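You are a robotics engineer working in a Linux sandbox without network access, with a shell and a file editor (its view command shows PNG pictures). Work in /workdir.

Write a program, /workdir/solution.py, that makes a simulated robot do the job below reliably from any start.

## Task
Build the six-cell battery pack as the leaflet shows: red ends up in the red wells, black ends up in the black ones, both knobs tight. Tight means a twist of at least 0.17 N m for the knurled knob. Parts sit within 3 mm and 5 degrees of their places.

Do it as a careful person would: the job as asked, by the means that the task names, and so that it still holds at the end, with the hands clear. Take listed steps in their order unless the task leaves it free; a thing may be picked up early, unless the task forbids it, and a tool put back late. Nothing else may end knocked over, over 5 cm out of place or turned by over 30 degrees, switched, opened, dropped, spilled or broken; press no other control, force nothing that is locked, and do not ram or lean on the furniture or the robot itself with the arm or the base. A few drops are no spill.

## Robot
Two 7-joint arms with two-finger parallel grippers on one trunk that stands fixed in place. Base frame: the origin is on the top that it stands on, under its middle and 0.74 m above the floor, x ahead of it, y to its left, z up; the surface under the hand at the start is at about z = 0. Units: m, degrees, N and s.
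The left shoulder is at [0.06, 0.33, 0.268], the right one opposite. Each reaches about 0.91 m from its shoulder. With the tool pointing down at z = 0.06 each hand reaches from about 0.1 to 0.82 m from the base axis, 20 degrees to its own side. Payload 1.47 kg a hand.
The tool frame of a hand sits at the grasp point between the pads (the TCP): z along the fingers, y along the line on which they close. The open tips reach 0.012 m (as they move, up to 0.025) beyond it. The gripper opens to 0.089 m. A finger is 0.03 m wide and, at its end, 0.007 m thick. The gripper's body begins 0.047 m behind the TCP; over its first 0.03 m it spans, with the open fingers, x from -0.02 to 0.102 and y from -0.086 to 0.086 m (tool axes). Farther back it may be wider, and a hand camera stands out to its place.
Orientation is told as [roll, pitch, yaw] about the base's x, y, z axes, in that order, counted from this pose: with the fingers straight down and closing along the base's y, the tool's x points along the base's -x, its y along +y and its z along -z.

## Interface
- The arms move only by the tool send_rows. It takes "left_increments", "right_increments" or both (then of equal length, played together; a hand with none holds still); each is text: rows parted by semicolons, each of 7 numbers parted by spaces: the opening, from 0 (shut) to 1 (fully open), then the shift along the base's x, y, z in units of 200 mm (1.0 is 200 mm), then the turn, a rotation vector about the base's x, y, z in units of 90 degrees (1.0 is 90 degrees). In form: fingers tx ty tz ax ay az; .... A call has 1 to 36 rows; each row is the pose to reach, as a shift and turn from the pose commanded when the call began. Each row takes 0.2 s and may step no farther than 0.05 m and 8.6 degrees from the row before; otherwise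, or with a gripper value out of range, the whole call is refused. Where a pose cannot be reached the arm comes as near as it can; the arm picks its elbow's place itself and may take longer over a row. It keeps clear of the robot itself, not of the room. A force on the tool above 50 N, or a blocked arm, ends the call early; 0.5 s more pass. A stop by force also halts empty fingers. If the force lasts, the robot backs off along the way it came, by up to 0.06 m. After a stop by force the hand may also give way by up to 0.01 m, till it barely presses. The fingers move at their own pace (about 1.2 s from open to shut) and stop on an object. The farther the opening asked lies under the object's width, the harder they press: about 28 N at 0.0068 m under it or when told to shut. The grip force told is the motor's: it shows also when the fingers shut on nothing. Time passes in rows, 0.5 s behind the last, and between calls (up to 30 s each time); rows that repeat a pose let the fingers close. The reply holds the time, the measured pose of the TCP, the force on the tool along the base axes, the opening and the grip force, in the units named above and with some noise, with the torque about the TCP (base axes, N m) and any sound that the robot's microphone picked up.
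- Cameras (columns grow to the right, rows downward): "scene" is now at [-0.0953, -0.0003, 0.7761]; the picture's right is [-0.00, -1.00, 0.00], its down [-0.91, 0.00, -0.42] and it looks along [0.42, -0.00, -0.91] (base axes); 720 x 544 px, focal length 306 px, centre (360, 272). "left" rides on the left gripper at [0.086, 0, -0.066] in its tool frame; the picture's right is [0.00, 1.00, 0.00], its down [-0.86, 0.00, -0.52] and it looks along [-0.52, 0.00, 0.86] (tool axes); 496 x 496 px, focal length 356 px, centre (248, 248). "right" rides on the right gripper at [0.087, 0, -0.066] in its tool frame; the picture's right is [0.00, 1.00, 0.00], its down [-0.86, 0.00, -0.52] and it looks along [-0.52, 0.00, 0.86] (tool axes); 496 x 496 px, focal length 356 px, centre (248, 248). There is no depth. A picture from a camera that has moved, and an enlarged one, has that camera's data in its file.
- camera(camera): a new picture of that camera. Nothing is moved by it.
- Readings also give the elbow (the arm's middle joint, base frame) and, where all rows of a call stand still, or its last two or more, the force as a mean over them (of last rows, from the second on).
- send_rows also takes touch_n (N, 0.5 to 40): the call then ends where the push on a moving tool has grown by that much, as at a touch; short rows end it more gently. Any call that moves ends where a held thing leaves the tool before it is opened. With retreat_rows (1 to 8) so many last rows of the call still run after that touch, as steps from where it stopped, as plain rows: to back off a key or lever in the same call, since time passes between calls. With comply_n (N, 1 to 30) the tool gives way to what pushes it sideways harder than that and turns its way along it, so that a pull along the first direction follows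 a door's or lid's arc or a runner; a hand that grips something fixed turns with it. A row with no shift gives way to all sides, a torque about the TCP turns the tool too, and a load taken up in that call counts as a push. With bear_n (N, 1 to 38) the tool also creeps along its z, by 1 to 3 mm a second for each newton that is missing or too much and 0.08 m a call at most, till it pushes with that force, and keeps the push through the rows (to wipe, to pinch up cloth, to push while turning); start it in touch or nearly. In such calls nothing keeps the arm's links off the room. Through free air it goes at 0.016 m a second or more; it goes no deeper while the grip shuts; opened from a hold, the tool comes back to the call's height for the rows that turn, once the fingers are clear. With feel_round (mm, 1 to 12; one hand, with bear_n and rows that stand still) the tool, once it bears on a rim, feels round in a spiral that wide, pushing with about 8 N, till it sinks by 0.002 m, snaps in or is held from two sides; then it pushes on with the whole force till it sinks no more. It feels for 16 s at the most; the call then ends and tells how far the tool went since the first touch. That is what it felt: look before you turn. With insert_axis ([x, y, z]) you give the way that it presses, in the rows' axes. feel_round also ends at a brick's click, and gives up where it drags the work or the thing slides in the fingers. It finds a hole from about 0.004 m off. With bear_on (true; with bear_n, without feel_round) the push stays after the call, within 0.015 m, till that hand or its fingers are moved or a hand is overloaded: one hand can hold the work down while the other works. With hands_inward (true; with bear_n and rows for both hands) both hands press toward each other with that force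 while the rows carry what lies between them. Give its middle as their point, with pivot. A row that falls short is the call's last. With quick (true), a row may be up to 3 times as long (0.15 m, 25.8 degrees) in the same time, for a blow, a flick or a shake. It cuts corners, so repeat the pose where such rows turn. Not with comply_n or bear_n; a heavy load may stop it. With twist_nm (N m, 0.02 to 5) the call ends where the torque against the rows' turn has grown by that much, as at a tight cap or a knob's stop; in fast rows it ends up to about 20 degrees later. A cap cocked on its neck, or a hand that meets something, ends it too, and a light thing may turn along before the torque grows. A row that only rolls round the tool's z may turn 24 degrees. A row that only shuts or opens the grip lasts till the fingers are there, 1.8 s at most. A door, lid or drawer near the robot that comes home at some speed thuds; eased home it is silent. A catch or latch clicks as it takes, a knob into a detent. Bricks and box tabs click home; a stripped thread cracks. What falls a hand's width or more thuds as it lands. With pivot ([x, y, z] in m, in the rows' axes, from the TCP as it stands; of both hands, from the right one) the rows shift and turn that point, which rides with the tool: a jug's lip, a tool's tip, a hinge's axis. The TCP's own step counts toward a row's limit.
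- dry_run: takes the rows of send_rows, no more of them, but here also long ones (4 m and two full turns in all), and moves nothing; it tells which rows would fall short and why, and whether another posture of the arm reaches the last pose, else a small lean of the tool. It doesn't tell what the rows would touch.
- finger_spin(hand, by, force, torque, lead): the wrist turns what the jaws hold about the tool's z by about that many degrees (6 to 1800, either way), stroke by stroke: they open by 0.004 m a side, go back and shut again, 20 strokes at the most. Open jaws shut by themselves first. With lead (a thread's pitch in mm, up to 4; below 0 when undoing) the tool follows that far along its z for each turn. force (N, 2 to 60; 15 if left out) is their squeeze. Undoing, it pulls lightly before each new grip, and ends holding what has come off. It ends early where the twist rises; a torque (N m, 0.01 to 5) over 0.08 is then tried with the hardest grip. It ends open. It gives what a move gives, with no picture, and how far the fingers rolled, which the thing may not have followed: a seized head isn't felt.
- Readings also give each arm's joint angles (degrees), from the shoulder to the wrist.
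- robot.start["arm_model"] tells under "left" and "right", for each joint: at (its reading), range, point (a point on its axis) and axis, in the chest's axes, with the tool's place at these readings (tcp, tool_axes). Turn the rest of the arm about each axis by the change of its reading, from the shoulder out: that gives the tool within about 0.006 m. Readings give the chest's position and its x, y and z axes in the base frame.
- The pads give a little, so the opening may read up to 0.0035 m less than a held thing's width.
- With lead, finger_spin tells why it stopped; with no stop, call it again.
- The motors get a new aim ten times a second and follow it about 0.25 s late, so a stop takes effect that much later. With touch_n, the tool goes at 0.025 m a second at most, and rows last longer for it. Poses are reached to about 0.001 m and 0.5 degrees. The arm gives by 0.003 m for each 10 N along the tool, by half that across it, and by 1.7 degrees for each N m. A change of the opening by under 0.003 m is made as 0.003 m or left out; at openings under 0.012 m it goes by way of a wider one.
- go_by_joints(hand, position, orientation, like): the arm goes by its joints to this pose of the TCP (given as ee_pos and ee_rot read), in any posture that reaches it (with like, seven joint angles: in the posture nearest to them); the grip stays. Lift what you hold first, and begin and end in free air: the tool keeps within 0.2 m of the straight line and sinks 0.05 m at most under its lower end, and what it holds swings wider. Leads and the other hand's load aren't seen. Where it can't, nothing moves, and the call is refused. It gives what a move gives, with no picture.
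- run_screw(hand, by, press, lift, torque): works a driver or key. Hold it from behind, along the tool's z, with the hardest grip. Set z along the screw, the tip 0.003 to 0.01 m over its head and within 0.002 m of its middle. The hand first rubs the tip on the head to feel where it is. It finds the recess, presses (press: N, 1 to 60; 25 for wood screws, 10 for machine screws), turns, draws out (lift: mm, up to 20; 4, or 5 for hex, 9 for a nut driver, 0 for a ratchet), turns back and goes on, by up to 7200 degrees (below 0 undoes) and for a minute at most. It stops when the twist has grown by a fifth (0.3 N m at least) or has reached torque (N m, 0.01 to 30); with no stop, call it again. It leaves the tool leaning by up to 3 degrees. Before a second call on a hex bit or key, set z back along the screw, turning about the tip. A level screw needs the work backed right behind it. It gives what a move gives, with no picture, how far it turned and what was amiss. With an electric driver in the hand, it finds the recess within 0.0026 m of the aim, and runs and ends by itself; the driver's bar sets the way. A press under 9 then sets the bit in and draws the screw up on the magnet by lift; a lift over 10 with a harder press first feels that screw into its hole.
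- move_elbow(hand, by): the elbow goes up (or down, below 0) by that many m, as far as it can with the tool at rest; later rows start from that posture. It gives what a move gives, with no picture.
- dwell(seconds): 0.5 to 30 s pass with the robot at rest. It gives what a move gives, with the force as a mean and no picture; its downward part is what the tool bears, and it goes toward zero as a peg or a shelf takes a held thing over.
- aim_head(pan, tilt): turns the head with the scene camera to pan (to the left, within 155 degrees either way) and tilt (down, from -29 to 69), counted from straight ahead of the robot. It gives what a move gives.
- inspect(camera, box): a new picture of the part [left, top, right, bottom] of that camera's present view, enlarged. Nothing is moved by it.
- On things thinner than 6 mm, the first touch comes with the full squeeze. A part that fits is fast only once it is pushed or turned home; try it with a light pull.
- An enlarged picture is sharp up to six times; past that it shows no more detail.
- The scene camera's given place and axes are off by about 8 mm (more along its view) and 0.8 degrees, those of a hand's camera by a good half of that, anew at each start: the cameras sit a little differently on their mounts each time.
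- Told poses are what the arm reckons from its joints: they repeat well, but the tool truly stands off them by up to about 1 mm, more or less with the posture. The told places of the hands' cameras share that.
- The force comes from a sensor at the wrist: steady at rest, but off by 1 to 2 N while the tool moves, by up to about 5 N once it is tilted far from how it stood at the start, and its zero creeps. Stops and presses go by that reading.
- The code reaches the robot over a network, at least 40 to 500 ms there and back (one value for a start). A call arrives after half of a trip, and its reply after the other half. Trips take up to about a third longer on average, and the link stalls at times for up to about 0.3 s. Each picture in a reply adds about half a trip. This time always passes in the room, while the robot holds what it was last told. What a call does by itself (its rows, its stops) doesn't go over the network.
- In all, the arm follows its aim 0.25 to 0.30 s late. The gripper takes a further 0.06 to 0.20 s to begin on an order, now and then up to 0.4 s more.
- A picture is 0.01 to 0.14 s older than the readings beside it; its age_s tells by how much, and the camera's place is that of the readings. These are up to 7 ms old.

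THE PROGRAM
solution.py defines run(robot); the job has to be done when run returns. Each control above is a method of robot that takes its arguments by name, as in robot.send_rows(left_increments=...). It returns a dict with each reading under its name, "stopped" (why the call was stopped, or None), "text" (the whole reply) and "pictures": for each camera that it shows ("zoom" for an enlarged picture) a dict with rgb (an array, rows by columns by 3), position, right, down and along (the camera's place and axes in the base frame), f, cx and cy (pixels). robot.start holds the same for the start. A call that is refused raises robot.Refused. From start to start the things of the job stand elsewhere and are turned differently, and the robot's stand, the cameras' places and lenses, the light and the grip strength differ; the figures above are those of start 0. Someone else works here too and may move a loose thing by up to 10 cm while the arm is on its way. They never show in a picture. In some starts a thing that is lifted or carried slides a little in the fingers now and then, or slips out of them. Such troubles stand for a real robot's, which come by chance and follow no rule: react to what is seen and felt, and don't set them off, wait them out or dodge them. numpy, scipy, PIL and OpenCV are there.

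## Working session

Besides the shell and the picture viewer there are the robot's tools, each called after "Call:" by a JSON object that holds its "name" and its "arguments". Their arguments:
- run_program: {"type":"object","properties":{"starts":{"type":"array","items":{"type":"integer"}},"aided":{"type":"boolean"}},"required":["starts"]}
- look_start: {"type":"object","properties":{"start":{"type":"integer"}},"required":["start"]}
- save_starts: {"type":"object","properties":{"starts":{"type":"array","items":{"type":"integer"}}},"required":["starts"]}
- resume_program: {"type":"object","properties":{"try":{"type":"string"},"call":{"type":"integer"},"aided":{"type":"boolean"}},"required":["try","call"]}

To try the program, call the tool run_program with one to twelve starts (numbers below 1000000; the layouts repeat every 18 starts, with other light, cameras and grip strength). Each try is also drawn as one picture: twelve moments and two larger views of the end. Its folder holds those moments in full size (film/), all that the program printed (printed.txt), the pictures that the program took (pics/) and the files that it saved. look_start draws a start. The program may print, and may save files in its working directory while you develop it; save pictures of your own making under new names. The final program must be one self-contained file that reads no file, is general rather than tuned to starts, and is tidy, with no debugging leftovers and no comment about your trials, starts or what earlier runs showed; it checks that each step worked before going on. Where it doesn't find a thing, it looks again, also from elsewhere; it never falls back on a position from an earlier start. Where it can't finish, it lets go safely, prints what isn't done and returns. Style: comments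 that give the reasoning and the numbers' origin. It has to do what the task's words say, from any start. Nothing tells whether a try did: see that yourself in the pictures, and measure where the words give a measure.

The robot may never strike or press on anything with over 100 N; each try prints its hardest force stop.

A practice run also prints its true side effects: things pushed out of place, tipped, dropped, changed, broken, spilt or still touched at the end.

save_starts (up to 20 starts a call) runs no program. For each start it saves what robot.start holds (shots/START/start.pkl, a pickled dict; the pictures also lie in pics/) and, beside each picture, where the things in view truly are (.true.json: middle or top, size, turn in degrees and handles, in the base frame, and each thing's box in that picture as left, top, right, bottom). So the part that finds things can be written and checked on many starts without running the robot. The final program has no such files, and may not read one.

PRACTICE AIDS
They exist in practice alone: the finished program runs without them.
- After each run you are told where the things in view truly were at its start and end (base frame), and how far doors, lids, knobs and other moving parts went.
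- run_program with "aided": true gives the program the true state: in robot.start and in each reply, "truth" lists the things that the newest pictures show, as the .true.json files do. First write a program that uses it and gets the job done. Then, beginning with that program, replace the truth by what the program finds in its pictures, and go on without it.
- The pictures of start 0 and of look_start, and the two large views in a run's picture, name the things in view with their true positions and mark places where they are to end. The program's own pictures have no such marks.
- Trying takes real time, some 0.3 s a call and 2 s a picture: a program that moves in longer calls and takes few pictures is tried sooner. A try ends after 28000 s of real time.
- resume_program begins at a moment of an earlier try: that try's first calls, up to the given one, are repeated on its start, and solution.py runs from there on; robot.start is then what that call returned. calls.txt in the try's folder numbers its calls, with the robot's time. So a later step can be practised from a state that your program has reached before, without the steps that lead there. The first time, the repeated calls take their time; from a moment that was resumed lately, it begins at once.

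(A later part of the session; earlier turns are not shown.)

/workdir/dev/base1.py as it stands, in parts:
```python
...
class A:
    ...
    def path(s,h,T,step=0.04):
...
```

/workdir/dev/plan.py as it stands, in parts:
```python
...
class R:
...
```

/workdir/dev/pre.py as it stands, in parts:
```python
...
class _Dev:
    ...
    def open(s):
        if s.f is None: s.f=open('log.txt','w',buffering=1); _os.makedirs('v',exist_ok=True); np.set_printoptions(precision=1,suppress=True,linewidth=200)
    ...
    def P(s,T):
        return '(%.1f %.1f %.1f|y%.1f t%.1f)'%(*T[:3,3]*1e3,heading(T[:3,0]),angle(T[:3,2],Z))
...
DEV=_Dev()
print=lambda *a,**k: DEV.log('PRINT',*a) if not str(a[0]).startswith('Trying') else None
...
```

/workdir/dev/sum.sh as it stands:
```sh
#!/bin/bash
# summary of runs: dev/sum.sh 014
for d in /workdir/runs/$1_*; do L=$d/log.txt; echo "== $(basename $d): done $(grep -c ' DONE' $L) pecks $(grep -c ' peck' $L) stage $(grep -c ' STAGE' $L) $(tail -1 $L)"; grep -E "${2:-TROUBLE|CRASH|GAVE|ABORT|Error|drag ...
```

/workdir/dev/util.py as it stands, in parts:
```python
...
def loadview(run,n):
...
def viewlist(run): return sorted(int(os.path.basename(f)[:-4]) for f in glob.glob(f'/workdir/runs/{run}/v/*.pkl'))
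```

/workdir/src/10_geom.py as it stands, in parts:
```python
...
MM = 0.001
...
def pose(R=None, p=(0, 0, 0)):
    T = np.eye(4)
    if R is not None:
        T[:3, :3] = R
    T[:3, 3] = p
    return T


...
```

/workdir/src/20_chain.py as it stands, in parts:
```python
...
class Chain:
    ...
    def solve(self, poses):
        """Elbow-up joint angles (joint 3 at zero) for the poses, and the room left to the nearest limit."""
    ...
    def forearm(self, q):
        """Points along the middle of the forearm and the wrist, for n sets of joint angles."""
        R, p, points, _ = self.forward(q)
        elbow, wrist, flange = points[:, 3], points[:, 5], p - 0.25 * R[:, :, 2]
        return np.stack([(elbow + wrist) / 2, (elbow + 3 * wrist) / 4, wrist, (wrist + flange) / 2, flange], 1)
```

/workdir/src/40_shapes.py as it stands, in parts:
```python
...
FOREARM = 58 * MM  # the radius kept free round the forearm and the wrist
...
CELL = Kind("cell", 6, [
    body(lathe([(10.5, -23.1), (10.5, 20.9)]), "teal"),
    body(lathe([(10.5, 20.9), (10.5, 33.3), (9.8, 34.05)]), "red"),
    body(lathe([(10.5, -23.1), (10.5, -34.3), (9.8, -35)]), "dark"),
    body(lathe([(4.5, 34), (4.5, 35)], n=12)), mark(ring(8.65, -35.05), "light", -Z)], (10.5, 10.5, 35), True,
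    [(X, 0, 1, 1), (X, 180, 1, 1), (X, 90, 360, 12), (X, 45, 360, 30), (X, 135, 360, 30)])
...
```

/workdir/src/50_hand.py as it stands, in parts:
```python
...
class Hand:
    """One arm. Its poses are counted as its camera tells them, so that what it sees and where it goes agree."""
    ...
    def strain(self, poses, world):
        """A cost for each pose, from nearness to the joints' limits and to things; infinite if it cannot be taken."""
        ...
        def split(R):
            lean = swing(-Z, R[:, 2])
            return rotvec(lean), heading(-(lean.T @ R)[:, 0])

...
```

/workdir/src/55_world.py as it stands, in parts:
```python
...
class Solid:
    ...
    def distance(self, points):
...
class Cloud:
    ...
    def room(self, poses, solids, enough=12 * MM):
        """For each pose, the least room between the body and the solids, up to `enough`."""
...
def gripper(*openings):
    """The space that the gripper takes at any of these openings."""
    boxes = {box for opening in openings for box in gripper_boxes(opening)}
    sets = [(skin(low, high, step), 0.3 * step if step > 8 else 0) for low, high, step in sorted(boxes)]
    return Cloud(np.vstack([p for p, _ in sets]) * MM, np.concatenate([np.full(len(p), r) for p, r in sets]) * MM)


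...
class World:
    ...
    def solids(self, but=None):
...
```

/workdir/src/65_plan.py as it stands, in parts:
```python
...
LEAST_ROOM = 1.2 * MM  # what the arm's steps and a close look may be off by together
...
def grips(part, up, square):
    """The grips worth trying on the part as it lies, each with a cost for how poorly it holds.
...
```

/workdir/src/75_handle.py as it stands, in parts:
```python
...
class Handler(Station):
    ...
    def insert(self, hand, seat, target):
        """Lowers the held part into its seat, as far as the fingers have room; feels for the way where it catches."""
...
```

```bash
cd /workdir && dev/sum.sh 017 "TROUBLE|CRASH|GAVE|ABORT|Error|nudged|PRINT"
```

```text
== 017_start21: done 13 pecks 11 stage 7 1943.9 END cpu 70 real 2121
1943.9 PRINT The pack is built and both knobs are tight.
== 017_start22: done 12 pecks 11 stage 5 1907.1 END cpu 83 real 2265
1899.6 PRINT Stopped: a knob could not be put in.
1899.6 GAVE UP a knob could not be put in
1907.1 PRINT Not done: knob 1, knob 2
== 017_start29: done 13 pecks 12 stage 6 1680.0 END cpu 70 real 1807
1680.0 PRINT The pack is built and both knobs are tight.
== 017_start30: done 13 pecks 11 stage 3 1373.4 END cpu 47 real 1547
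1373.4 PRINT The pack is built and both knobs are tight.
== 017_start36: done 13 pecks 12 stage 10 2027.3 END cpu 73 real 2173
 353.7 TROUBLE the cell has moved
 843.1 nudged [-21.7 -12.5   0. ] [ 0.1  0.5 -0.4]
2027.3 PRINT The pack is built and both knobs are tight.
== 017_start43: done 5 pecks 5 stage 2  914.9 END cpu 113 real 987
 262.4 TROUBLE the right arm fell short of a pose
 302.5 TROUBLE the right arm fell short of a pose
 343.7 TROUBLE the right arm fell short of a pose
 692.5 TROUBLE the right arm fell short of a pose
 733.5 TROUBLE the right arm fell short of a pose
 772.4 TROUBLE the right arm fell short of a pose
 811.5 TROUBLE the right arm fell short of a pose
 851.4 TROUBLE the right arm fell short of a pose
 892.4 TROUBLE the right arm fell short of a pose
 914.9 TROUBLE the cell cannot be taken where it lies
 914.9 ABORT
```

```bash
cd /workdir && grep -vE "^ *[0-9.]+     \.|confirm|held|miss |hole|survey" runs/017_start22/log.txt | cut -c1-150 | awk '$1>930' | head -90
```

```text
 944.7 review the cover (-0.5 -0.5 65.7|y-0.0 t0.3) 0.82
 963.3 examined knob (335.7 125.9 18.3|y-3.3 t0.0) 0.97 was (335.6 126.2 18.2|y1.6 t0.0)
 963.3 STAGE knob l c7.4 w24 gap6 at[-4. -0. 22.] lean+0/+0 yaw90 -> (399 -79 t0) lean+0/+0 yaw-56
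1000.9 set down at d[-0.   0.3  0. ] r[-0.   0.1 -0.2]
1024.3 examined knob (265.5 156.8 18.3|y2.3 t0.0) 1.00 was (265.4 157.2 18.4|y0.8 t0.0)
1024.3 DIRECT knob l c6.4 w24 gap6 at[ 0.  0. 24.] lean+0/+0 yaw59 -> (319 68 t0) lean+0/+0 yaw72
1047.0 carrier d[-0.1  0.2 -0. ] r[-0. -0. -0.] 0.98
1052.1 stud (0, 0, 0) d[0.1 0.2 4.7] r[ 0.   0.  -0.2] [-0.9  1.2  3.1]
1060.6 turned 245.0 [ 1.2 -2.6  0.1] None
1062.2 pull 1.9000000000000001
1077.4 stud (-1, 0, 0) d[-0.5 -0.1  8.7] r[-0.2 -0.2  0.1] [-0.8  1.6  1.3]
1085.9 turned 245.0 [-2.   1.9 -1.9] None
1087.4 pull 7.4
1251.9 examined knob (320.4 66.9 118.8|y17.2 t0.0) 0.80 was (320.4 67.5 117.4|y15.2 t1.4)
1278.9 examined knob (319.6 66.5 118.1|y13.6 t0.0) 0.90 was (320.4 66.9 118.8|y17.2 t0.0)
1309.4 examined knob (319.6 67.0 117.9|y-1.3 t0.0) 0.92 was (319.6 66.5 118.1|y13.6 t0.0)
1340.0 examined knob (320.2 66.7 118.1|y-2.4 t0.0) 0.93 was (319.6 67.0 117.9|y-1.3 t0.0)
1372.3 examined knob (320.5 66.5 118.3|y-0.5 t0.0) 0.97 was (320.2 66.7 118.1|y-2.4 t0.0)
1401.0 examined knob (320.3 66.4 118.3|y1.1 t0.0) 0.90 was (320.5 66.5 118.3|y-0.5 t0.0)
1432.0 examined knob (320.3 66.5 118.0|y2.3 t0.0) 0.90 was (320.3 66.4 118.3|y1.1 t0.0)
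1463.6 examined knob (320.4 66.4 118.2|y1.0 t0.0) 0.98 was (320.3 66.5 118.0|y2.3 t0.0)
1494.0 examined knob (320.3 66.3 118.4|y0.9 t0.0) 0.95 was (320.4 66.4 118.2|y1.0 t0.0)
1523.2 examined knob (320.2 66.3 118.3|y1.1 t0.0) 0.91 was (320.3 66.3 118.4|y0.9 t0.0)
1553.8 examined knob (320.4 66.2 118.3|y1.9 t0.0) 0.97 was (320.2 66.3 118.3|y1.1 t0.0)
1581.9 examined knob (320.4 66.0 118.9|y-0.5 t0.0) 0.94 was (320.4 66.2 118.3|y1.9 t0.0)
1610.3 examined knob (320.3 66.0 118.4|y1.2 t0.0) 0.88 was (320.4 66.0 118.9|y-0.5 t0.0)
1642.2 examined knob (315.3 68.7 116.7|y3.4 t0.0) 0.96 was (320.3 66.0 118.4|y1.2 t0.0)
1669.9 examined knob (315.2 68.8 116.4|y5.2 t0.0) 0.98 was (315.3 68.7 116.7|y3.4 t0.0)
1696.7 examined knob (315.1 68.4 116.9|y7.1 t0.0) 0.94 was (315.2 68.8 116.4|y5.2 t0.0)
1726.6 examined knob (315.4 68.8 116.3|y7.8 t0.0) 0.88 was (315.1 68.4 116.9|y7.1 t0.0)
1754.5 examined knob (315.2 68.7 116.8|y0.2 t0.0) 0.90 was (315.4 68.8 116.3|y7.8 t0.0)
1790.5 examined knob (315.1 69.0 116.7|y0.0 t0.0) 0.80 was (315.2 68.7 116.8|y0.2 t0.0)
1818.8 examined knob (315.1 68.9 116.5|y-1.0 t0.0) 0.96 was (315.1 69.0 116.7|y0.0 t0.0)
1846.9 examined knob (314.9 68.6 116.7|y0.8 t0.0) 0.93 was (315.1 68.9 116.5|y-1.0 t0.0)
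1876.2 examined knob (315.0 68.7 116.8|y-4.0 t0.0) 0.95 was (314.9 68.6 116.7|y0.8 t0.0)
1899.6 PRINT Stopped: a knob could not be put in.
1899.6 GAVE UP a knob could not be put in
1907.1 PRINT Not done: knob 1, knob 2
1907.1 END cpu 83 real 2265
```

```bash
cd /workdir && awk '$1>=205 && $1<=400' runs/017_start43/log.txt | grep -v "view\|hole\|survey" | sed 's/op .* q \[/q [/; s/hand would fall short//; s/hand out of reach, approached as far as the arm can//' | cut -c1-250; grep -c go_by_joints runs/017_*/log.txt
```

```text
 205.3     .83 r send_rows x3 {'touch_n': 5} (281.4 -32.4 171.0|y123.0 t179.4) q [-56  37 115 140 -37  63 -40] e0.52 
 205.3 held d[-0.1 -0.   0.1] r[0.1 0.1 0. ] 0.93 | loose d[-0.3 -0.   0.4] r[ 0.1  0.2 -0. ] 0.94
 206.7     .85 r send_rows x2  (282.9 -31.1 166.0|y123.0 t179.5) q [-55  36 114 140 -38  62 -40] e0.52 
 210.0     .86 r send_rows x13 {'touch_n': 3.5} (282.9 -31.5 121.3|y123.0 t179.5) q [-51  33 105 144 -40  54 -39] e0.52 
 210.0 held d[-0.  -0.   0.1] r[0.  0.1 0. ] 0.72 | loose d[-0.1 -0.   0.3] r[ 0.   0.2 -0. ] 0.71
 210.0 carrier d[-0.  -0.8 -0.4] r[0.  0.  0.1] 0.97
 211.9     .89 r send_rows x3  (282.4 -31.6 116.4|y123.0 t179.5) q [-50  32 104 144 -41  52 -39] e0.52 
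 213.0     .90 r send_rows x2  (282.4 -32.4 116.1|y123.0 t179.5) q [-50  32 105 144 -41  52 -39] e0.52 
 213.0 miss [-0.1  0.1] d[ 0.2 -0.2 24.8] r[ 0.2  0.2 -0.1]
 219.3     .91 r send_rows x29 {'touch_n': 3} (282.3 -32.8 91.2|y123.0 t179.5) q [-46  30  98 145 -42  47 -38] e0.53 stopped in row 28 (right hand): TOUCH
 219.3 peck (0, 0, 0) short 0 left -0.1 d[ -0.1  -0.4 -24.9] r[-0.  -0.1 -0. ]
 220.8     .92 r send_rows x3  (282.3 -32.8 91.2|y123.0 t179.5) q [-46  30  98 145 -42  47 -38] e0.53 
 222.7     .93 r send_rows x6  (282.0 -32.3 121.0|y123.0 t179.5) q [-51  33 106 144 -41  54 -39] e0.52 
 222.7 confirm d[-0.6 -0.7 -0.7] r[ 1.8  0.1 -0.1] 0.72
 222.7 DONE the cell in well 4 (0.7 11.9 12.3|y134.9 t1.8)
 229.8     .95 r send_rows x30  (280.4 -730.9 300.2|y-45.0 t179.8) q [-139   52  111  106  -48   96   22] e0.46 
 232.9     .96 r go_by_joints x1 {'hand': 'right', 'position': [0.2804, -0.7289, 0.3004], 'orientation': [0.1, -0.1, 135.0], 'like': [-61.11701970763361, -4.130036092815996, 0.0, 109.66597761243932, -0.18452138972680684, 74.58181880644962, -16.094552
 236.4     .97 l send_rows x14  (275.9 366.0 220.3|y30.3 t179.9) q [-37 -59  22 159  19  79   1] e0.46 
 240.3     .99 l send_rows x14  (239.5 228.9 219.9|y-60.0 t179.7) q [  3 -62  20 160  18  80 -50] e0.45 
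 240.3 examined cell (189.3 314.5 9.7|y179.5 t90.1) 0.90 was (189.9 315.6 9.5|y179.7 t89.6)
 250.2     .101 l send_rows x19  (279.8 730.0 299.8|y44.8 t179.5) q [-46  -4 -15 110  -1  75 -16] e0.56 
 250.2     .102 dry right : row 10, 11, 12, 13 (row 10: the arm would meet the other arm; short by 0.079 m and 11.0 degrees; another posture of the arm reaches the last pose)
 250.2     .103 dry right : row 10, 11 (row 10: the arm would meet the other arm; short by 0.079 m and 11.0 degrees; no clear posture reaches the last pose from here; it does with the tool turned by [0.0, 14.0, 5.0] degrees about the base axes)
 250.2     .104 dry right : row 10, 11, 12, 13 (row 10: the arm would meet the other arm; short by 0.065 m and 3.0 degrees; another posture of the arm reaches the last pose)
 250.2     .105 dry right : row 10, 11 (row 10: the arm would meet the other arm; short by 0.065 m and 3.0 degrees; no clear posture reaches the last pose from here; it does with the tool turned by [0.0, 14.0, 5.0] degrees about the base axes)
 250.2     .106 dry right : row 10, 12 (row 10: the arm would meet the other arm; short by 0.021 m and 3.0 degrees; another posture of the arm reaches the last pose)
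 250.2     .107 dry right : row 10 (row 10: the arm would meet the other arm; short by 0.021 m and 3.0 degrees; another posture of the arm reaches the last pose)
 260.1     .108 r send_rows x28  (214.6 8.7 168.0|y117.6 t150.2) q [  9   0  43 128  24  73 -81] e0.56 
 262.4     .109 r send_rows x10  (199.4 209.9 131.9|y163.6 t142.3) q [ 28  46  48  88   3  72 -98] e0.45  right : row 8 (row 8: the arm would meet the other arm; short by 0.031 m and 7.0 degrees)
 262.4 TROUBLE the right arm fell short of a pose
 268.8     .110 r send_rows x28  (261.7 -527.0 263.8|y0.3 t172.0) q [-47 -34   6 141  -2  79 -42] e0.54 
 271.1     .111 r send_rows x8  (279.9 -731.3 300.2|y-45.2 t179.5) q [-60  -4  -2 110   0  75 -16] e0.56 
 278.4     .115 l send_rows x16  (289.3 315.8 220.6|y0.6 t179.7) q [-18 -54  17 158  14  75 -11] e0.48 
 282.2     .117 l send_rows x14  (190.8 415.2 220.2|y89.8 t179.6) q [-53 -75  13 165  13  90  40] e0.39 
 282.2 examined cell (189.5 314.7 10.0|y179.4 t90.0) 0.88 was (189.9 315.5 9.6|y179.5 t89.8)
 290.8     .119 l send_rows x13  (279.7 730.8 299.7|y44.9 t179.5) q [-53  -4  -8 110   0  74 -16] e0.56 
 290.8     .120 dry right : row 10, 11, 12, 13, 14 (row 10: the arm would meet the other arm; short by 0.074 m and 10.0 degrees; another posture of the arm reaches the last pose)
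 290.8     .121 dry right : row 10, 11 (row 10: the arm would meet the other arm; short by 0.074 m and 10.0 degrees; no clear posture reaches the last pose from here; it does with the tool turned by [0.0, 14.0, 5.0] degrees about the base axes)
 290.8     .122 dry right : row 10, 11, 12, 13 (row 10: the arm would meet the other arm; short by 0.078 m and 3.0 degrees; another posture of the arm reaches the last pose)
 290.8     .123 dry right : row 10, 11 (row 10: the arm would meet the other arm; short by 0.078 m and 3.0 degrees; no clear posture reaches the last pose from here; it does with the tool turned by [-10.0, 10.0, 4.0] degrees about the base axes)
 290.8     .124 dry right : row 10, 11, 12 (row 10: the arm would meet the other arm; short by 0.022 m and 3.0 degrees; another posture of the arm reaches the last pose)
 290.8     .125 dry right : row 10, 11 (row 10: the arm would meet the other arm; short by 0.022 m and 3.0 degrees; another posture of the arm reaches the last pose)
 290.8     .126 dry right : row 9, 10, 11, 12, 13, 14, 20 (row 9: the arm would meet the other arm; short by 0.03 m and 4.0 degrees; another posture of the arm reaches the last pose)
 290.8     .127 dry right : row 9, 10, 11 (row 9: the arm would meet the other arm; short by 0.03 m and 4.0 degrees; no clear posture reaches the last pose from here; it does with the tool turned by [0.0, 14.0, 5.0] degrees about the base axes)
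 301.2     .128 r send_rows x32  (184.7 128.6 262.8|y117.1 t145.3) q [  4  -2  55 118  39  69 -79] e0.56 
 302.5     .129 r send_rows x9  (178.5 209.6 258.2|y134.3 t142.5) q [ 14  19  57 105  24  60 -80] e0.53  right : row 3 (row 3: the arm would meet the other arm; short by 0.005 m and 1.0 degrees)
 302.5 TROUBLE the right arm fell short of a pose
 309.8     .130 r send_rows x32  (270.6 -643.4 295.9|y-28.3 t176.1) q [-57 -17   2 122  -1  78 -27] e0.56 
 311.2     .131 r send_rows x4  (279.8 -729.9 299.9|y-45.0 t179.7) q [-60  -5  -1 111   0  74 -16] e0.56 
 317.9     .135 l send_rows x14  (276.7 364.9 220.0|y29.6 t179.9) q [-33 -57  19 159  16  78   3] e0.47 
 321.8     .137 l send_rows x14  (239.4 229.8 220.4|y-59.7 t179.6) q [  6 -61  18 160  16  80 -48] e0.46 
 321.8 examined cell (189.2 314.5 9.6|y179.5 t90.2) 0.89 was (189.9 315.6 9.5|y179.7 t89.6)
 332.0     .139 l send_rows x19  (280.3 730.1 299.4|y45.2 t179.5) q [-43  -4 -17 110  -2  75 -15] e0.56 
 333.2     .140 l go_by_joints x1 {'hand': 'left', 'position': [0.2809, 0.7304, 0.2997], 'orientation': [-0.3, -0.3, -134.8], 'like': [-60.9787780945914, -4.205112421458582, 0.0, 109.84576750421517, -0.38667241024892446, 74.6106577869679, -15.6281423
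 342.8     .141 r send_rows x36  (219.9 264.8 125.9|y56.1 t141.3) q [ 38  27  38 116 -87  21  89] e0.51 
 343.7     .142 r send_rows x2  (219.2 269.1 125.1|y56.9 t140.9) q [ 38  28  38 115 -88  22  89] e0.51  right : row 1 (row 1: the arm would meet the other arm; short by 0.024 m and 3.0 degrees)
 343.7 TROUBLE the right arm fell short of a pose
 352.0     .143 r send_rows x36  (281.1 -730.0 300.9|y-44.8 t179.9) q [ 15 -15 -68 110 -14  76  -5] e0.56 
 352.9     .144 r send_rows x1  (279.6 -730.2 299.1|y-44.8 t179.9) q [ 15 -15 -68 110 -14  76  -4] e0.56 
 355.2     .145 r go_by_joints x1 {'hand': 'right', 'position': [0.2796, -0.7282, 0.2993], 'orientation': [0.0, 0.0, 135.2], 'like': [-61.22382409273185, -4.366737333898912, 0.0, 110.11686759240258, -0.056179422401675116, 74.29949368683265, -16.43530
 363.3     .149 l send_rows x21  (355.3 247.1 159.1|y-89.9 t179.6) q [ -5 -29  21 154  12  54 -84] e0.55 
 368.1     .151 l send_rows x19  (385.4 227.4 161.0|y30.2 t179.8) q [-32 -29  48 147  26  56  27] e0.54 
 368.1 examined cell (355.1 209.4 47.3|y-2.5 t180.0) 0.82 was (355.6 209.3 47.1|y-0.4 t180.0)
 368.1 STAGE cell l c8.4 w21 gap6 at[-0.  0. 21.] lean-39/+0 yaw74 -> (349 -11 t101) lean+38/+0 yaw-107
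 378.8     .154 l send_rows x10  (358.5 222.2 123.1|y75.1 t139.8) q [-37 -11  33 150  48  66  39] e0.56 
 379.9     .155 l send_rows x2 {'touch_n': 5} (358.4 222.1 122.6|y75.0 t139.9) q [-37 -11  33 150  48  66  39] e0.56 
 379.9 confirm d[0.3 0.3 0.1] r[ 0.  -0.   0.2] 0.76
 381.4     .157 l send_rows x2  (359.1 223.0 122.5|y75.0 t139.9) q [-38 -11  33 150  48  66  38] e0.56 
 386.3     .158 l send_rows x21 {'touch_n': 3.5} (358.7 223.1 63.4|y75.0 t139.9) q [-36   1  34 151  49  54  34] e0.56 
 388.2     .159 l send_rows x3  (358.9 223.2 63.5|y75.0 t139.9) q [-36   1  34 151  49  54  34] e0.56 
 390.7     .160 l send_rows x9  (359.0 222.7 122.5|y75.0 t139.9) q [-36 -11  32 150  48  66  39] e0.56 
 390.7 held d[0.5 0.2 0.4] r[-0.2  0.   0.1] 0.87 | loose d[0.4 0.2 0.6] r[-0.2  0.4  0.2] 0.89
 397.1     .162 l send_rows x27  (354.1 17.8 145.9|y-90.5 t142.3) q [  -8   -6   41  142   59   48 -105] e0.56 
 398.5     .163 l send_rows x3  (353.9 1.0 146.0|y-106.9 t142.0) q [  -7   -4   41  140   59   46 -116] e0.56 
runs/017_start21/log.txt:9
runs/017_start22/log.txt:10
runs/017_start29/log.txt:9
runs/017_start30/log.txt:11
runs/017_start36/log.txt:12
runs/017_start43/log.txt:10
```

```bash
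cd /workdir && awk '$1>=1045 && $1<=1282' runs/017_start22/log.txt | grep -v "view\|hole\|survey" | sed "s/{'hand[^}]*}//; s/ q \[[^]]*\] e0...//; s/send_rows //" | cut -c1-220
```

```text
1045.9     .490 l x10  (319.6 69.6 154.6|y72.5 t179.5) op 24.9 g 28 F [-0.5 -1.1 -1.1] M [15. -7.  1.] 
1047.0     .491 l x2 {'touch_n': 5} (319.7 69.7 154.6|y72.5 t179.5) op 24.9 g 28 F [-0.3 -0.9 -0.9] M [12. -7.  1.] 
1047.0 held d[ 0.3  0.  -0.1] r[ 0.  -0.2  0. ] 1.00 | loose d[ 0.6 -0.  -0.4] r[0.  0.1 0. ] 1.00
1047.0 carrier d[-0.1  0.2 -0. ] r[-0. -0. -0.] 0.98
1048.9     .494 l x3  (319.8 69.4 147.6|y72.5 t179.6) op 24.9 g 28 F [-0.5 -1.  -1.2] M [17. -8.  1.] 
1048.9 miss [ 0.2 -0.3] d[ 0.2 -0.2  8.3] r[-0.1  0.1 -0.2]
1050.7     .495 l x10 {'touch_n': 3} (319.7 69.6 144.1|y72.5 t179.7) op 24.9 g 28 F [-0.9 -0.2 -0.5] M [16. -8.  2.] stopped in row 6 (left hand): TOUCH
1052.1     .496 l x3  (319.8 69.6 144.0|y72.5 t179.7) op 24.9 g 28 F [-1.4  0.2  1.9] M [17. -2.  1.] 
1052.1 stud (0, 0, 0) d[0.1 0.2 4.7] r[ 0.   0.  -0.2] [-0.9  1.2  3.1]
1057.6     .497 l x24  (319.7 68.3 143.7|y-95.2 t179.4) op 24.9 g 28 F [-1.2 -0.5  2.9] M [17. -2.  3.] 
1060.6     .498 l x11  (319.2 69.2 143.5|y-172.7 t179.9) op 24.9 g 28 F [ 0.7 -3.6 -1.1] M [14. -3.  4.] 
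1060.6 turned 245.0 [ 1.2 -2.6  0.1] None
1062.2     .499 l x4  (319.0 69.5 143.5|y-172.8 t179.9) op 24.9 g 28 F [ 1.4 -4.1 -3.1] M [ 9. -6.  3.] 
1062.2 pull 1.9000000000000001
1063.9     .500 l x5  (317.4 69.9 144.0|y-172.9 t179.9) op 24.9 g 28 F [ 0.8 -4.9 -7.7] M [ 1. -5. -1.] 
1069.8     .501 l x25  (321.8 68.5 150.3|y-4.0 t179.1) op 24.9 g 28 F [ 0.2 -3.6 -7.5] M [ 5. -6.  1.] 
1072.5     .502 l x10  (319.6 70.0 148.1|y65.3 t179.4) op 24.9 g 27 F [-0.3 -0.7 -4. ] M [12. -8.  0.] 
1073.8     .503 l x3  (318.7 69.2 148.3|y72.1 t179.3) op 24.9 g 28 F [-1.1  0.5 -0.2] M [16. -7.  1.] 
1075.0     .504 l x2  (318.7 69.3 148.1|y72.8 t179.4) op 24.9 g 28 F [-0.2  0.3  1.4] M [22. -5.  0.] 
1076.1     .505 l x10 {'touch_n': 3} (318.9 69.4 148.0|y72.8 t179.4) op 24.9 g 28 F [-0.1 -0.6  0. ] M [16. -4.  1.] stopped in row 2 (left hand): TOUCH
1077.4     .506 l x3  (319.1 69.4 148.0|y72.8 t179.5) op 24.9 g 28 F [-1.   1.9  2.7] M [20. -2.  1.] 
1077.4 stud (-1, 0, 0) d[-0.5 -0.1  8.7] r[-0.2 -0.2  0.1] [-0.8  1.6  1.3]
1083.0     .507 l x24  (318.4 68.4 147.1|y-95.2 t179.7) op 24.4 g 28 F [-1.6 -1.  -0.4] M [15. -5. -1.] 
1085.9     .508 l x11  (318.8 68.5 148.0|y-172.4 t179.6) op 24.0 g 28 F [-2.2  2.2 -0.5] M [28.  2.  3.] 
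1085.9 turned 245.0 [-2.   1.9 -1.9] None
1087.4     .509 l x4  (318.7 68.0 148.5|y-172.3 t179.7) op 24.0 g 28 F [-0.9 -1.7 -6. ] M [23. 11. -3.] 
1087.4 pull 7.4
1088.7     .510 l x3  (318.7 68.1 148.4|y-172.3 t179.5) op 24.0 g 28 F [-1.2 -1.  -4.4] M [22.  6. -1.] 
1140.8     .511 l finger_spin x1  (316.5 67.3 146.4|y-172.8 t179.2) op 36.1 g 0 F [-0.2 -0.4 -0.9] M [14. -3.  0.]  fingers rolled: 720.0 strokes: 5
1142.0     .512 l x2  (319.7 68.1 146.4|y-172.8 t179.8) op 36.1 g 0 F [-0.2 -0.7 -1.1] M [11. -3.  0.] 
1194.0     .513 l finger_spin x1  (319.4 69.3 144.5|y-173.3 t179.7) op 36.1 g 0 F [-0.5 -0.9 -0.6] M [14. -9.  0.]  fingers rolled: 720.0 strokes: 5
1195.1     .514 l x2  (319.3 68.0 144.5|y-173.3 t179.7) op 36.1 g 0 F [-0.5 -0.6 -0.8] M [10. -8.  1.] 
1243.2     .515 l finger_spin x1  (320.3 66.8 142.2|y-141.5 t179.4) op 36.1 g 0 F [-0.5 -0.6 -0.4] M [  9. -11.  -1.] the twist at the wrist rose to the torque asked for fingers rolled: 540.0 strokes: 5
1244.8     .516 l x4  (320.4 67.4 162.5|y-141.5 t179.5) op 36.1 g 0 F [-0.6 -0.6 -0.9] M [  9. -10.   0.] 
1244.8 confirm d[ 0.9 -1.3  2.4] r[ 1.2 -0.8  0.2] 0.77
1246.9     .518 l x5  (349.3 117.5 160.1|y-120.4 t179.7) op 88.9 g 0 F [-0.7 -1.  -0.5] M [ 16. -13.   0.] 
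1251.9     .520 l x19  (306.7 67.4 160.5|y0.2 t179.6) op 88.9 g 0 F [-0.7 -0.5 -0.5] M [ 10. -11.  -1.] 
1251.9 examined knob (320.4 66.9 118.8|y17.2 t0.0) 0.80 was (320.4 67.5 117.4|y15.2 t1.4)
1254.3     .522 l x4  (321.0 65.7 160.2|y-14.5 t179.8) op 36.7 g 0 F [-0.7 -0.4 -0.3] M [  7. -11.  -1.] 
1254.3 confirm d[ 0.1 -0.  -0.1] r[ 0.3  1.1 -0. ] 1.00
1255.7     .524 l x2  (320.3 67.1 160.3|y-15.3 t179.8) op 36.7 g 0 F [-0.8 -0.6 -0.7] M [ 10. -12.   0.] 
1258.2     .525 l x9 {'touch_n': 3.5} (320.7 67.0 138.2|y-15.3 t179.8) op 36.7 g 0 F [-0.4 -0.7 -0.6] M [12. -8.  0.] 
1271.5     .526 l finger_spin x1  (320.3 66.1 138.0|y-37.1 t179.6) op 38.1 g 0 F [-0.6 -0.8 -0.6] M [ 10. -11.   1.] the twist at the wrist rose to the torque asked for fingers rolled: 17.0 strokes: 2
1273.0     .527 l x4  (320.4 66.2 160.5|y-37.1 t179.5) op 38.1 g 0 F [-0.8 -0.8 -0.7] M [ 14. -14.   0.] 
1274.9     .528 l x5  (291.0 117.3 158.8|y-60.2 t179.6) op 88.9 g 0 F [-0.9 -1.1 -0.5] M [ 18. -15.   1.] 
1278.9     .530 l x14  (332.8 73.9 160.6|y-150.4 t179.7) op 88.9 g 0 F [-0.6 -0.6 -0.9] M [ 11. -11.   1.] 
1278.9 examined knob (319.6 66.5 118.1|y13.6 t0.0) 0.90 was (320.4 66.9 118.8|y17.2 t0.0)
```

```bash
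cd /workdir && grep -hE " (stud|turned|pull) " runs/017_*/log.txt runs/013*/log.txt| cut -c1-100 | paste - - - | sed 's/  */ /g'; grep -E "finger_spin" runs/017_start{21,29,30,36}/log.txt | sed "s/{'hand[^}]*}//; s/op .* e0...//; s/runs.017_start//; s/log.txt//" | cut -c1-170
```

```text
 289.5 .103 dry right hand would fall short: row 10, 11 (row 10: the arm would meet the other ar	 289.5 .105 dry right hand would fall short: row 10, 11 (row 10: the arm would meet the other ar	 411.2 .158 dry right hand would fall short: row 10, 11 (row 10: the arm would meet the other ar
 411.2 .160 dry right hand would fall short: row 10, 11 (row 10: the arm would meet the other ar	 411.2 .162 dry right hand would fall short: row 10, 11 (row 10: the arm would meet the other ar	 411.2 .164 dry right hand would fall short: row 10, 11 (row 10: the arm would meet the other ar
 411.2 .166 dry right hand would fall short: row 9, 10, 11 (row 9: the arm would meet the other 	 411.2 .168 dry right hand would fall short: row 9, 10, 11 (row 9: the arm would meet the other 	 411.2 .170 dry right hand would fall short: row 10, 11 (row 10: the arm would meet the other ar
 411.2 .172 dry right hand would fall short: row 9, 10, 11 (row 9: the arm would meet the other 	 411.2 .174 dry right hand would fall short: row 10, 11 (row 10: the arm would meet the other ar	 411.2 .178 dry right hand would fall short: row 10, 11 (row 10: the arm would meet the other ar
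1473.0 stud (0, 0, 0) d[0.1 0.6 5.3] r[-0.2 -0.1 0.2] [-0.4 -0.8 3.1]	1481.2 turned 217.0 [0.3 1.3 0.6] None	1483.0 pull 3.5999999999999996
1693.7 stud (0, 0, 0) d[ 0.1 -0.3 5.1] r[ 0.1 0. -0.7] [-0.5 -0.7 3. ]	1702.6 turned 238.0 [0.5 0.3 0.6] None	1704.3 pull 5.1000000000000005
1052.1 stud (0, 0, 0) d[0.1 0.2 4.7] r[ 0. 0. -0.2] [-0.9 1.2 3.1]	1060.6 turned 245.0 [ 1.2 -2.6 0.1] None	1062.2 pull 1.9000000000000001
1077.4 stud (-1, 0, 0) d[-0.5 -0.1 8.7] r[-0.2 -0.2 0.1] [-0.8 1.6 1.3]	1085.9 turned 245.0 [-2. 1.9 -1.9] None	1087.4 pull 7.4
1243.5 stud (0, 0, 0) d[0.4 0.3 5. ] r[-0.2 0.1 -0. ] [-0.8 -1. 2.6]	1251.2 turned 224.0 [-0.3 0.6 -3. ] None	1252.6 pull 5.0
1437.5 stud (0, 0, 0) d[-0.2 -0.1 4.7] r[ 0.1 0.1 -0.7] [ 1.1 -1.5 0.1]	1445.1 turned 224.0 [0.5 2.9 0. ] None	1446.5 pull 3.9999999999999996
 955.0 stud (0, 0, 0) d[-0. 0.2 4.3] r[-0.2 -0.2 0. ] [-0.8 -1.3 2.8]	 962.3 turned 210.0 [-1.1 2.7 -0.7] None	 963.8 pull 4.4
1151.7 stud (0, 0, 0) d[-0. -0. 4.3] r[-0.1 -0.1 -0.3] [-0.4 -1.3 2.9]	1159.7 turned 238.0 [0.3 0.1 0.2] None	1161.2 pull 5.3
1497.5 stud (0, 0, 0) d[-0.4 0.4 4.9] r[ 0.2 -0.2 -0.1] [0.1 2.8 1.7]	1504.8 turned 196.0 [-0.4 -2.7 1.9] None	1506.5 pull 2.8
1783.3 stud (0, 0, 0) d[-0.8 -0.4 5. ] r[ 0. -0.2 -0.3] [ 0.8 2.6 -0.5]	1792.2 turned 245.0 [ 1.2 -0.1 0.5] None	1793.9 pull 5.2
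 250.2 .103 dry right hand would fall short: row 10, 11 (row 10: the arm would meet the other ar	 250.2 .105 dry right hand would fall short: row 10, 11 (row 10: the arm would meet the other ar	 290.8 .121 dry right hand would fall short: row 10, 11 (row 10: the arm would meet the other ar
 290.8 .123 dry right hand would fall short: row 10, 11 (row 10: the arm would meet the other ar	 290.8 .127 dry right hand would fall short: row 9, 10, 11 (row 9: the arm would meet the other 	 675.1 .291 dry right hand would fall short: row 10, 11 (row 10: the arm would meet the other ar
 718.6 .314 dry right hand would fall short: row 10, 11 (row 10: the arm would meet the other ar	 718.6 .316 dry right hand would fall short: row 10, 11 (row 10: the arm would meet the other ar	 801.4 .343 dry right hand would fall short: row 9, 10, 11 (row 9: the arm would meet the other 
21/:1535.5     .599 r finger_spin x1  (270.7 67.6 138.9|y-82.5 t179.0)   fingers rolled: 720.0 strokes: 5
21/:1587.9     .601 r finger_spin x1  (270.5 67.9 137.3|y-82.8 t179.5)   fingers rolled: 720.0 strokes: 5
21/:1646.3     .603 r finger_spin x1  (270.5 68.2 135.3|y74.1 t179.3)  the twist at the wrist rose to the torque asked for fingers rolled: 542.0 strokes: 6
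21/:1756.3     .633 r finger_spin x1  (269.6 -28.1 140.9|y-105.6 t179.3)   fingers rolled: 720.0 strokes: 5
21/:1808.7     .635 r finger_spin x1  (270.2 -27.8 139.1|y-106.0 t179.7)   fingers rolled: 720.0 strokes: 5
21/:1855.3     .636 r finger_spin x1  (269.5 -28.3 137.8|y-34.4 t179.8)  the twist at the wrist rose to the torque asked for fingers rolled: 355.0 strokes: 5
21/:1903.1     .651 l finger_spin x1  (270.1 68.3 137.8|y-33.6 t179.8)  the twist at the wrist rose to the torque asked for fingers rolled: 17.0 strokes: 2
21/:1935.8     .658 r finger_spin x1  (269.7 -28.0 138.1|y-40.6 t179.8)  the twist at the wrist rose to the torque asked for fingers rolled: 21.0 strokes: 2
29/:1303.8     .568 r finger_spin x1  (320.4 67.9 142.4|y-90.4 t179.4)   fingers rolled: 720.0 strokes: 5
29/:1355.8     .570 r finger_spin x1  (320.5 68.2 140.6|y-90.8 t179.2)   fingers rolled: 720.0 strokes: 5
29/:1406.3     .573 r finger_spin x1  (320.0 68.0 139.2|y-54.7 t179.5)  the twist at the wrist rose to the torque asked for fingers rolled: 510.0 strokes: 5
29/:1497.8     .600 r finger_spin x1  (319.3 -28.6 141.7|y-105.6 t179.2)   fingers rolled: 720.0 strokes: 5
29/:1549.2     .602 r finger_spin x1  (319.5 -28.8 140.1|y-105.7 t179.6)   fingers rolled: 720.0 strokes: 5
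29/:1604.1     .603 r finger_spin x1  (319.4 -29.0 139.1|y135.9 t179.9)  the twist at the wrist rose to the torque asked for fingers rolled: 394.0 strokes: 6
29/:1643.0     .617 l finger_spin x1  (320.2 67.9 137.7|y-56.7 t179.6)  the twist at the wrist rose to the torque asked for fingers rolled: 11.0 strokes: 2
29/:1672.7     .624 r finger_spin x1  (320.0 -28.4 138.4|y22.5 t179.7)  the twist at the wrist rose to the torque asked for fingers rolled: 17.0 strokes: 2
30/:1014.8     .469 r finger_spin x1  (319.1 17.7 142.9|y-52.2 t178.9)   fingers rolled: 720.0 strokes: 5
30/:1066.1     .471 r finger_spin x1  (318.6 17.8 141.3|y-52.1 t179.2)   fingers rolled: 720.0 strokes: 5
30/:1114.4     .473 r finger_spin x1  (318.8 17.6 140.6|y-26.7 t178.9)  the twist at the wrist rose to the torque asked for fingers rolled: 541.0 strokes: 5
30/:1211.9     .501 r finger_spin x1  (319.0 -78.7 141.0|y-117.2 t179.0)   fingers rolled: 720.0 strokes: 5
30/:1263.1     .503 r finger_spin x1  (319.4 -79.6 140.4|y-117.8 t178.8)   fingers rolled: 720.0 strokes: 5
30/:1300.0     .505 r finger_spin x1  (319.4 -78.9 139.4|y-78.6 t179.2)  the twist at the wrist rose to the torque asked for fingers rolled: 350.0 strokes: 4
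30/:1337.4     .517 l finger_spin x1  (319.4 17.4 137.8|y-14.9 t179.6)  the twist at the wrist rose to the torque asked for fingers rolled: 1.0 strokes: 2
30/:1366.3     .524 r finger_spin x1  (319.6 -78.6 137.8|y68.0 t179.6)  the twist at the wrist rose to the torque asked for fingers rolled: 1.0 strokes: 2
36/:1557.7     .618 r finger_spin x1  (269.4 67.3 143.0|y-59.5 t179.2)   fingers rolled: 720.0 strokes: 5
36/:1609.0     .620 r finger_spin x1  (269.3 66.8 141.3|y-59.3 t179.0)   fingers rolled: 720.0 strokes: 5
36/:1666.4     .622 r finger_spin x1  (270.0 67.2 140.2|y77.2 t179.5)  the twist at the wrist rose to the torque asked for fingers rolled: 573.0 strokes: 6
36/:1845.5     .675 r finger_spin x1  (269.5 -29.1 142.3|y-111.4 t179.8)   fingers rolled: 720.0 strokes: 5
36/:1896.0     .676 r finger_spin x1  (269.9 -28.7 140.7|y-111.5 t179.3)   fingers rolled: 720.0 strokes: 5
36/:1943.7     .679 r finger_spin x1  (269.7 -28.6 139.5|y17.2 t179.2)  the twist at the wrist rose to the torque asked for fingers rolled: 393.0 strokes: 5
36/:1987.2     .693 l finger_spin x1  (269.5 67.4 137.8|y6.3 t179.6)  the twist at the wrist rose to the torque asked for fingers rolled: 2.0 strokes: 2
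36/:2019.4     .701 r finger_spin x1  (270.1 -28.7 136.6|y16.3 t179.7)  the twist at the wrist rose to the torque asked for fingers rolled: 11.0 strokes: 2
```

```bash
cd /workdir && cat >> dev/plan.py <<'E'
def state(r,n=None,t=None):
    ns=viewlist(r)
    if t is not None: n=[k for k in ns if loadview(r,k).__dict__ and pickle.load(open(f'/workdir/runs/{r}/v/{k}.pkl','rb'))['t']>=t][0]
    v=loadview(r,[k for k in ns if k>=n][0]); rb=R(); rb.start=pickle.load(open('/workdir/shots/%d/start.pkl'%(int(r.split('start')[1])%18),'rb'))
    return v.world,[Hand(rb,s,dict(rb.start)) for s in('left','right')]
E
cat > /tmp/t2.py <<'E'
import sys; sys.path.insert(0,'/workdir/dev')
from plan import *
w,hands=state('017_start43',112)
p=[p for p in w.loose if p.kind is CELL and 60<p.tilt<120][0]; print(DEV.P(p.pose),p.pose[:3,2])
G=grips(p,1,False); print(len(G))
tools=p.pose@np.array([g.tool for g in G])
free=gripper(0.027).room(tools,w.solids(p),2*MM)>LEAST_ROOM
print(free.sum())
h=hands[0]
seen={}
for g,T,f in zip(G,tools,free):
    key=(int(round(np.degrees(np.arctan2(-T[1,2],-T[2,2]))/10))*10,int(round(np.degrees(np.arcsin(T[2,1])))),int(np.sign(T[1,0])))
    if f and key not in seen: seen[key]=T
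for key in sorted(seen):
    T=seen[key]; q,room=h.chain.solve(T); s=h.strain(T[None],w)[0][0]
    arm=h.chain.forearm(q); gap=np.min([t.distance(arm).min(1) for t in w.solids()],0)-FOREARM
    print(key,DEV.P(T),np.round(q[0]).astype(int),'room %.0f gap %.0f strain %.1f'%(room[0],gap[0]/MM,s))
E
export OMP_NUM_THREADS=1; python3 /tmp/t2.py | awk 'NR<3 || /\((0|[1-7]0),/'
```

```text
Traceback (most recent call last):
  File "/tmp/t2.py", line 4, in <module>
    p=[p for p in w.loose if p.kind is CELL and 60<p.tilt<120][0]; print(DEV.P(p.pose),p.pose[:3,2])
      ~~~~~~~~~~~~~~~~~~~~~~~~~~~~~~~~~~~~~~~~~~~~~~~~~~~~~~~~^^^
IndexError: list index out of range
```

```bash
cd /workdir && sed -i "s/state('017_start43',112)/state('017_start43',116)/" /tmp/t2.py; export OMP_NUM_THREADS=1; python3 /tmp/t2.py | awk 'NR<3 || /^\((0|[1-7]0),/'
```

```text
(189.9 315.5 9.6|y179.5 t89.8) [0.009 1.    0.004]
8520
(0, 0, -1) (189.9 315.5 28.1|y-90.5 t180.0) [  6 -90   0 200   0  70 -84] room -19 gap -94 strain inf
(0, 0, 1) (189.9 315.5 28.1|y89.5 t180.0) [  6 -90   0 200   0  70  96] room -19 gap -94 strain inf
(10, 0, -1) (190.0 319.1 30.1|y-90.5 t170.0) [ -11  -81    0  198   11   65 -107] room -17 gap -98 strain inf
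(10, 0, 1) (190.0 319.1 30.1|y89.5 t170.0) [-11 -80   0 198  11  65  73] room -17 gap -98 strain inf
(20, 0, -1) (190.0 322.7 29.3|y-90.5 t160.0) [ -24  -54    0  192   23   53 -130] room -11 gap -69 strain inf
(20, 0, 1) (190.0 322.7 29.3|y89.5 t160.0) [-24 -54   0 192  23  52  50] room -11 gap -69 strain inf
(30, 0, -1) (190.1 327.3 30.0|y-90.5 t150.0) [ -35  -34    0  185   32   51 -150] room -4 gap -55 strain inf
(30, 0, 1) (190.1 327.3 30.0|y89.5 t150.0) [-35 -34   0 185  32  51  30] room -4 gap -55 strain inf
(40, 0, -1) (190.2 340.3 28.9|y-90.5 t140.0) [ -46  -15    0  176   33   55 -164] room 5 gap -14 strain inf
(50, 0, -1) (190.2 338.5 28.9|y-90.5 t130.0) [ -51   -2    0  170   33   60 -171] room 4 gap 22 strain inf
(60, 0, -1) (190.1 336.2 26.5|y-90.5 t120.0) [ -55   10    0  163   32   66 -176] room -1 gap 46 strain inf
(70, 0, -1) (190.3 352.8 27.4|y-90.5 t110.0) [ -60   22    0  153   28   74 -178] room -3 gap 55 strain inf
```

```bash
cd /workdir && for s in 36 21 29; do echo == $s; grep -E "STAGE|DIRECT|nudged|examined" runs/017_start$s/log.txt | awk '/examined/{e=$3" "$4" "$5" "$6" "$7; next} {print e, $0}' | sed 's/  */ /g' | grep -A1 -E "STAGE|nudged" | grep -v '^--' | cut -c1-165; done
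```

```text
== 36
cell (138.5 166.7 10.0|y-91.5 t90.3) 201.1 STAGE cell l c10.5 w21 gap6 at[16. -0. 27.] lean+19/+0 yaw178 -> (350 -120 t101) lean+8/+0 yaw-67
cell (142.9 76.3 10.5|y-92.5 t90.2) 268.6 STAGE cell r c7.9 w21 gap6 at[ 9. -0. 21.] lean+0/+0 yaw177 -> (330 -200 t89) lean+0/+0 yaw-73
cell (330.6 -199.6 22.5|y16.6 t90.3) 342.8 STAGE cell r c8.4 w21 gap6 at[-0. -0. 27.] lean-40/+0 yaw-73 -> (330 -200 t0) lean+50/+0 yaw-44
cell (311.1 -175.6 23.3|y30.4 t90.3) 382.2 STAGE cell r c8.5 w21 gap6 at[ 0. 0. 31.] lean+49/+0 yaw120 -> (310 -240 t0) lean-40/+0 yaw-55
cell (310.6 -239.6 46.8|y-148.9 t0.0) 433.1 DIRECT cell r c3.6 w21 gap6 at[ 0. 0. 40.] lean+0/+0 yaw-74 -> (282 19 t0) lean+0/+0 yaw119
cell (350.0 -118.5 22.8|y24.0 t90.0) 500.4 STAGE cell r c8.2 w21 gap6 at[-0. -0. 30.] lean+50/+0 yaw114 -> (330 -200 t0) lean-39/+0 yaw83
cell (330.7 -199.6 47.2|y-30.3 t0.0) 554.6 DIRECT cell r c5.4 w21 gap6 at[ 0. 0. 46.] lean+0/+0 yaw-59 -> (257 -5 t0) lean+0/+0 yaw120
grid (371.2 -0.2 19.0|y94.4 t0.0) 843.1 nudged [-21.7 -12.5 0. ] [ 0.1 0.5 -0.4]
grid (368.2 -1.8 18.4|y95.3 t0.0) 863.2 STAGE grid l c15.0 w54 gap3 at[20. 0. 58.] lean+49/+0 yaw-84 -> (349 39 t11) lean+38/+0 yaw-90
grid (349.4 39.6 19.4|y90.3 t0.0) 918.5 STAGE grid r c13.2 w54 gap3 at[-27. 0. 32.] lean-19/+0 yaw90 -> (350 -120 t11) lean-7/+0 yaw89
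grid (350.3 -117.0 18.6|y90.0 t0.0) 982.0 DIRECT grid r c4.2 w54 gap6 at[ 0. 0. 20.] lean+0/+0 yaw90 -> (269 19 t0) lean+0/+0 yaw90
bridge (266.8 -297.5 15.0|y16.2 t29.3) 1126.3 STAGE bridge r c7.9 w22 gap6 at[ 6. 0. 26.] lean-39/-10 yaw-65 -> (350 -120 t0) lean-12/+0 yaw60
bridge (351.1 -119.5 17.9|y150.4 t0.0) 1195.3 DIRECT bridge r c4.4 w47 gap6 at[ 8. 0. 24.] lean+0/+0 yaw-29 -> (269 19 t0) lean+0/+0 yaw90
bridge (176.7 -78.9 15.4|y-52.6 t30.9) 1260.5 STAGE bridge r c6.8 w22 gap6 at[ 0. 0. 30.] lean+0/-10 yaw-142 -> (350 -80 t11) lean+17/+0 yaw89
bridge (350.2 -81.3 18.0|y-0.5 t0.0) 1311.6 DIRECT bridge r c4.3 w47 gap6 at[ 8. 0. 24.] lean+0/+0 yaw0 -> (269 -5 t0) lean+0/+0 yaw90
knob (397.6 282.1 18.5|y1.1 t0.0) 1696.4 STAGE knob r c9.1 w24 gap6 at[-8. -0. 22.] lean+0/+0 yaw180 -> (350 -100 t0) lean+0/+0 yaw88
knob (349.5 -99.8 18.6|y1.3 t0.0) 1749.9 DIRECT knob r c5.6 w24 gap6 at[ 0. 0. 24.] lean+0/+0 yaw-30 -> (269 -28 t0) lean+0/+0 yaw133
== 21
cell (137.0 232.3 11.0|y-94.0 t90.0) 289.5 STAGE cell l c14.4 w21 gap3 at[-16. 0. 31.] lean-19/-14 yaw1 -> (349 40 t89) lean-20/+0 yaw-62
cell (350.3 40.0 22.8|y-152.3 t90.1) 349.9 STAGE cell l c12.2 w21 gap3 at[ 7. 0. 37.] lean+38/+14 yaw-50 -> (209 300 t0) lean-50/+0 yaw24
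cell (210.0 299.0 47.2|y0.1 t0.0) 411.2 STAGE cell l c5.6 w21 gap6 at[-0. 0. 38.] lean-20/+0 yaw-15 -> (349 20 t0) lean-19/+0 yaw-75
cell (350.1 19.2 47.5|y1.4 t0.0) 489.2 DIRECT cell l c5.1 w21 gap6 at[ 0. 0. 49.] lean+0/+0 yaw-75 -> (257 -4 t0) lean+0/+0 yaw-61
bridge (189.8 -218.6 18.2|y57.3 t0.0) 939.8 STAGE bridge r c7.0 w47 gap6 at[ 0. 0. 25.] lean-19/+0 yaw57 -> (350 -99 t11) lean-8/+0 yaw89
bridge (350.6 -98.6 18.8|y89.7 t0.0) 1006.1 DIRECT bridge r c4.5 w47 gap6 at[ 8. 0. 24.] lean+0/+0 yaw89 -> (269 20 t0) lean+0/+0 yaw90
bridge (179.3 -25.8 15.5|y-98.0 t29.9) 1073.0 STAGE bridge r c6.6 w22 gap6 at[ 5. 0. 31.] lean+0/+8 yaw171 -> (349 -79 t11) lean+16/+0 yaw89
bridge (350.8 -80.9 18.8|y1.1 t0.0) 1130.3 DIRECT bridge r c4.4 w47 gap6 at[ 8. 0. 24.] lean+0/+0 yaw1 -> (269 -4 t0) lean+0/+0 yaw90
knob (212.3 23.2 18.0|y4.3 t0.0) 1294.6 STAGE knob r c9.6 w24 gap6 at[ 4. -0. 24.] lean-20/+0 yaw165 -> (350 -99 t11) lean-8/+0 yaw40
knob (289.9 119.2 18.1|y0.6 t0.0) 1371.1 STAGE knob r c8.2 w24 gap6 at[-8. -0. 22.] lean+0/+0 yaw90 -> (350 -179 t0) lean+0/+0 yaw59
knob (350.8 -179.2 19.0|y1.1 t0.0) 1437.8 DIRECT knob r c6.2 w24 gap6 at[ 0. 0. 22.] lean+0/+0 yaw75 -> (269 68 t0) lean+0/+0 yaw133
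== 29
cell (405.0 199.9 47.3|y-1.2 t180.0) 259.2 STAGE cell l c8.4 w21 gap6 at[ 0. -0. 21.] lean-40/+0 yaw-75 -> (399 19 t101) lean+37/+0 yaw-106
cell (399.4 20.4 23.0|y-15.5 t90.3) 328.3 STAGE cell l c12.2 w21 gap3 at[-0. 0. 27.] lean-28/+14 yaw-113 -> (419 19 t0) lean+60/+0 yaw84
cell (420.8 19.3 47.1|y-2.6 t0.0) 379.0 DIRECT cell l c5.0 w21 gap6 at[ 0. 0. 46.] lean+0/+0 yaw-44 -> (307 -5 t0) lean+0/+0 yaw-57
cell (206.1 371.5 10.5|y-142.0 t90.0) 577.6 STAGE cell l c9.9 w21 gap6 at[-7. -0. 28.] lean-30/+0 yaw-51 -> (419 19 t180) lean+59/+0 yaw84
cell (420.0 20.0 47.5|y-0.6 t180.0) 646.9 DIRECT cell l c6.2 w21 gap6 at[ 0. 0. 49.] lean+0/+0 yaw-45 -> (332 -5 t180) lean+0/+0 yaw-89
grid (419.8 -157.2 18.7|y93.5 t0.0) 732.4 STAGE grid r c15.5 w54 gap3 at[-56. 0. 33.] lean-9/+0 yaw93 -> (399 -140 t0) lean-9/+0 yaw89
grid (399.3 -139.7 19.0|y90.1 t0.0) 768.8 DIRECT grid r c4.3 w54 gap6 at[ 0. 0. 20.] lean+0/+0 yaw90 -> (319 19 t0) lean+0/+0 yaw90
knob (315.7 115.8 18.7|y-1.6 t0.0) 1103.4 STAGE knob r c8.6 w24 gap6 at[ 0. 0. 24.] lean-9/+0 yaw89 -> (399 -120 t0) lean-9/+0 yaw61
knob (221.6 241.5 11.9|y-88.5 t43.5) 1165.5 STAGE knob r c11.0 w24 gap6 at[12. -0. 22.] lean-10/+0 yaw0 -> (359 -180 t24) lean-29/+0 yaw56
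knob (400.0 -120.1 18.4|y-29.5 t0.0) 1219.5 DIRECT knob r c6.1 w24 gap6 at[ 0. 0. 24.] lean+0/+0 yaw30 -> (319 67 t0) lean+0/+0 yaw134
```

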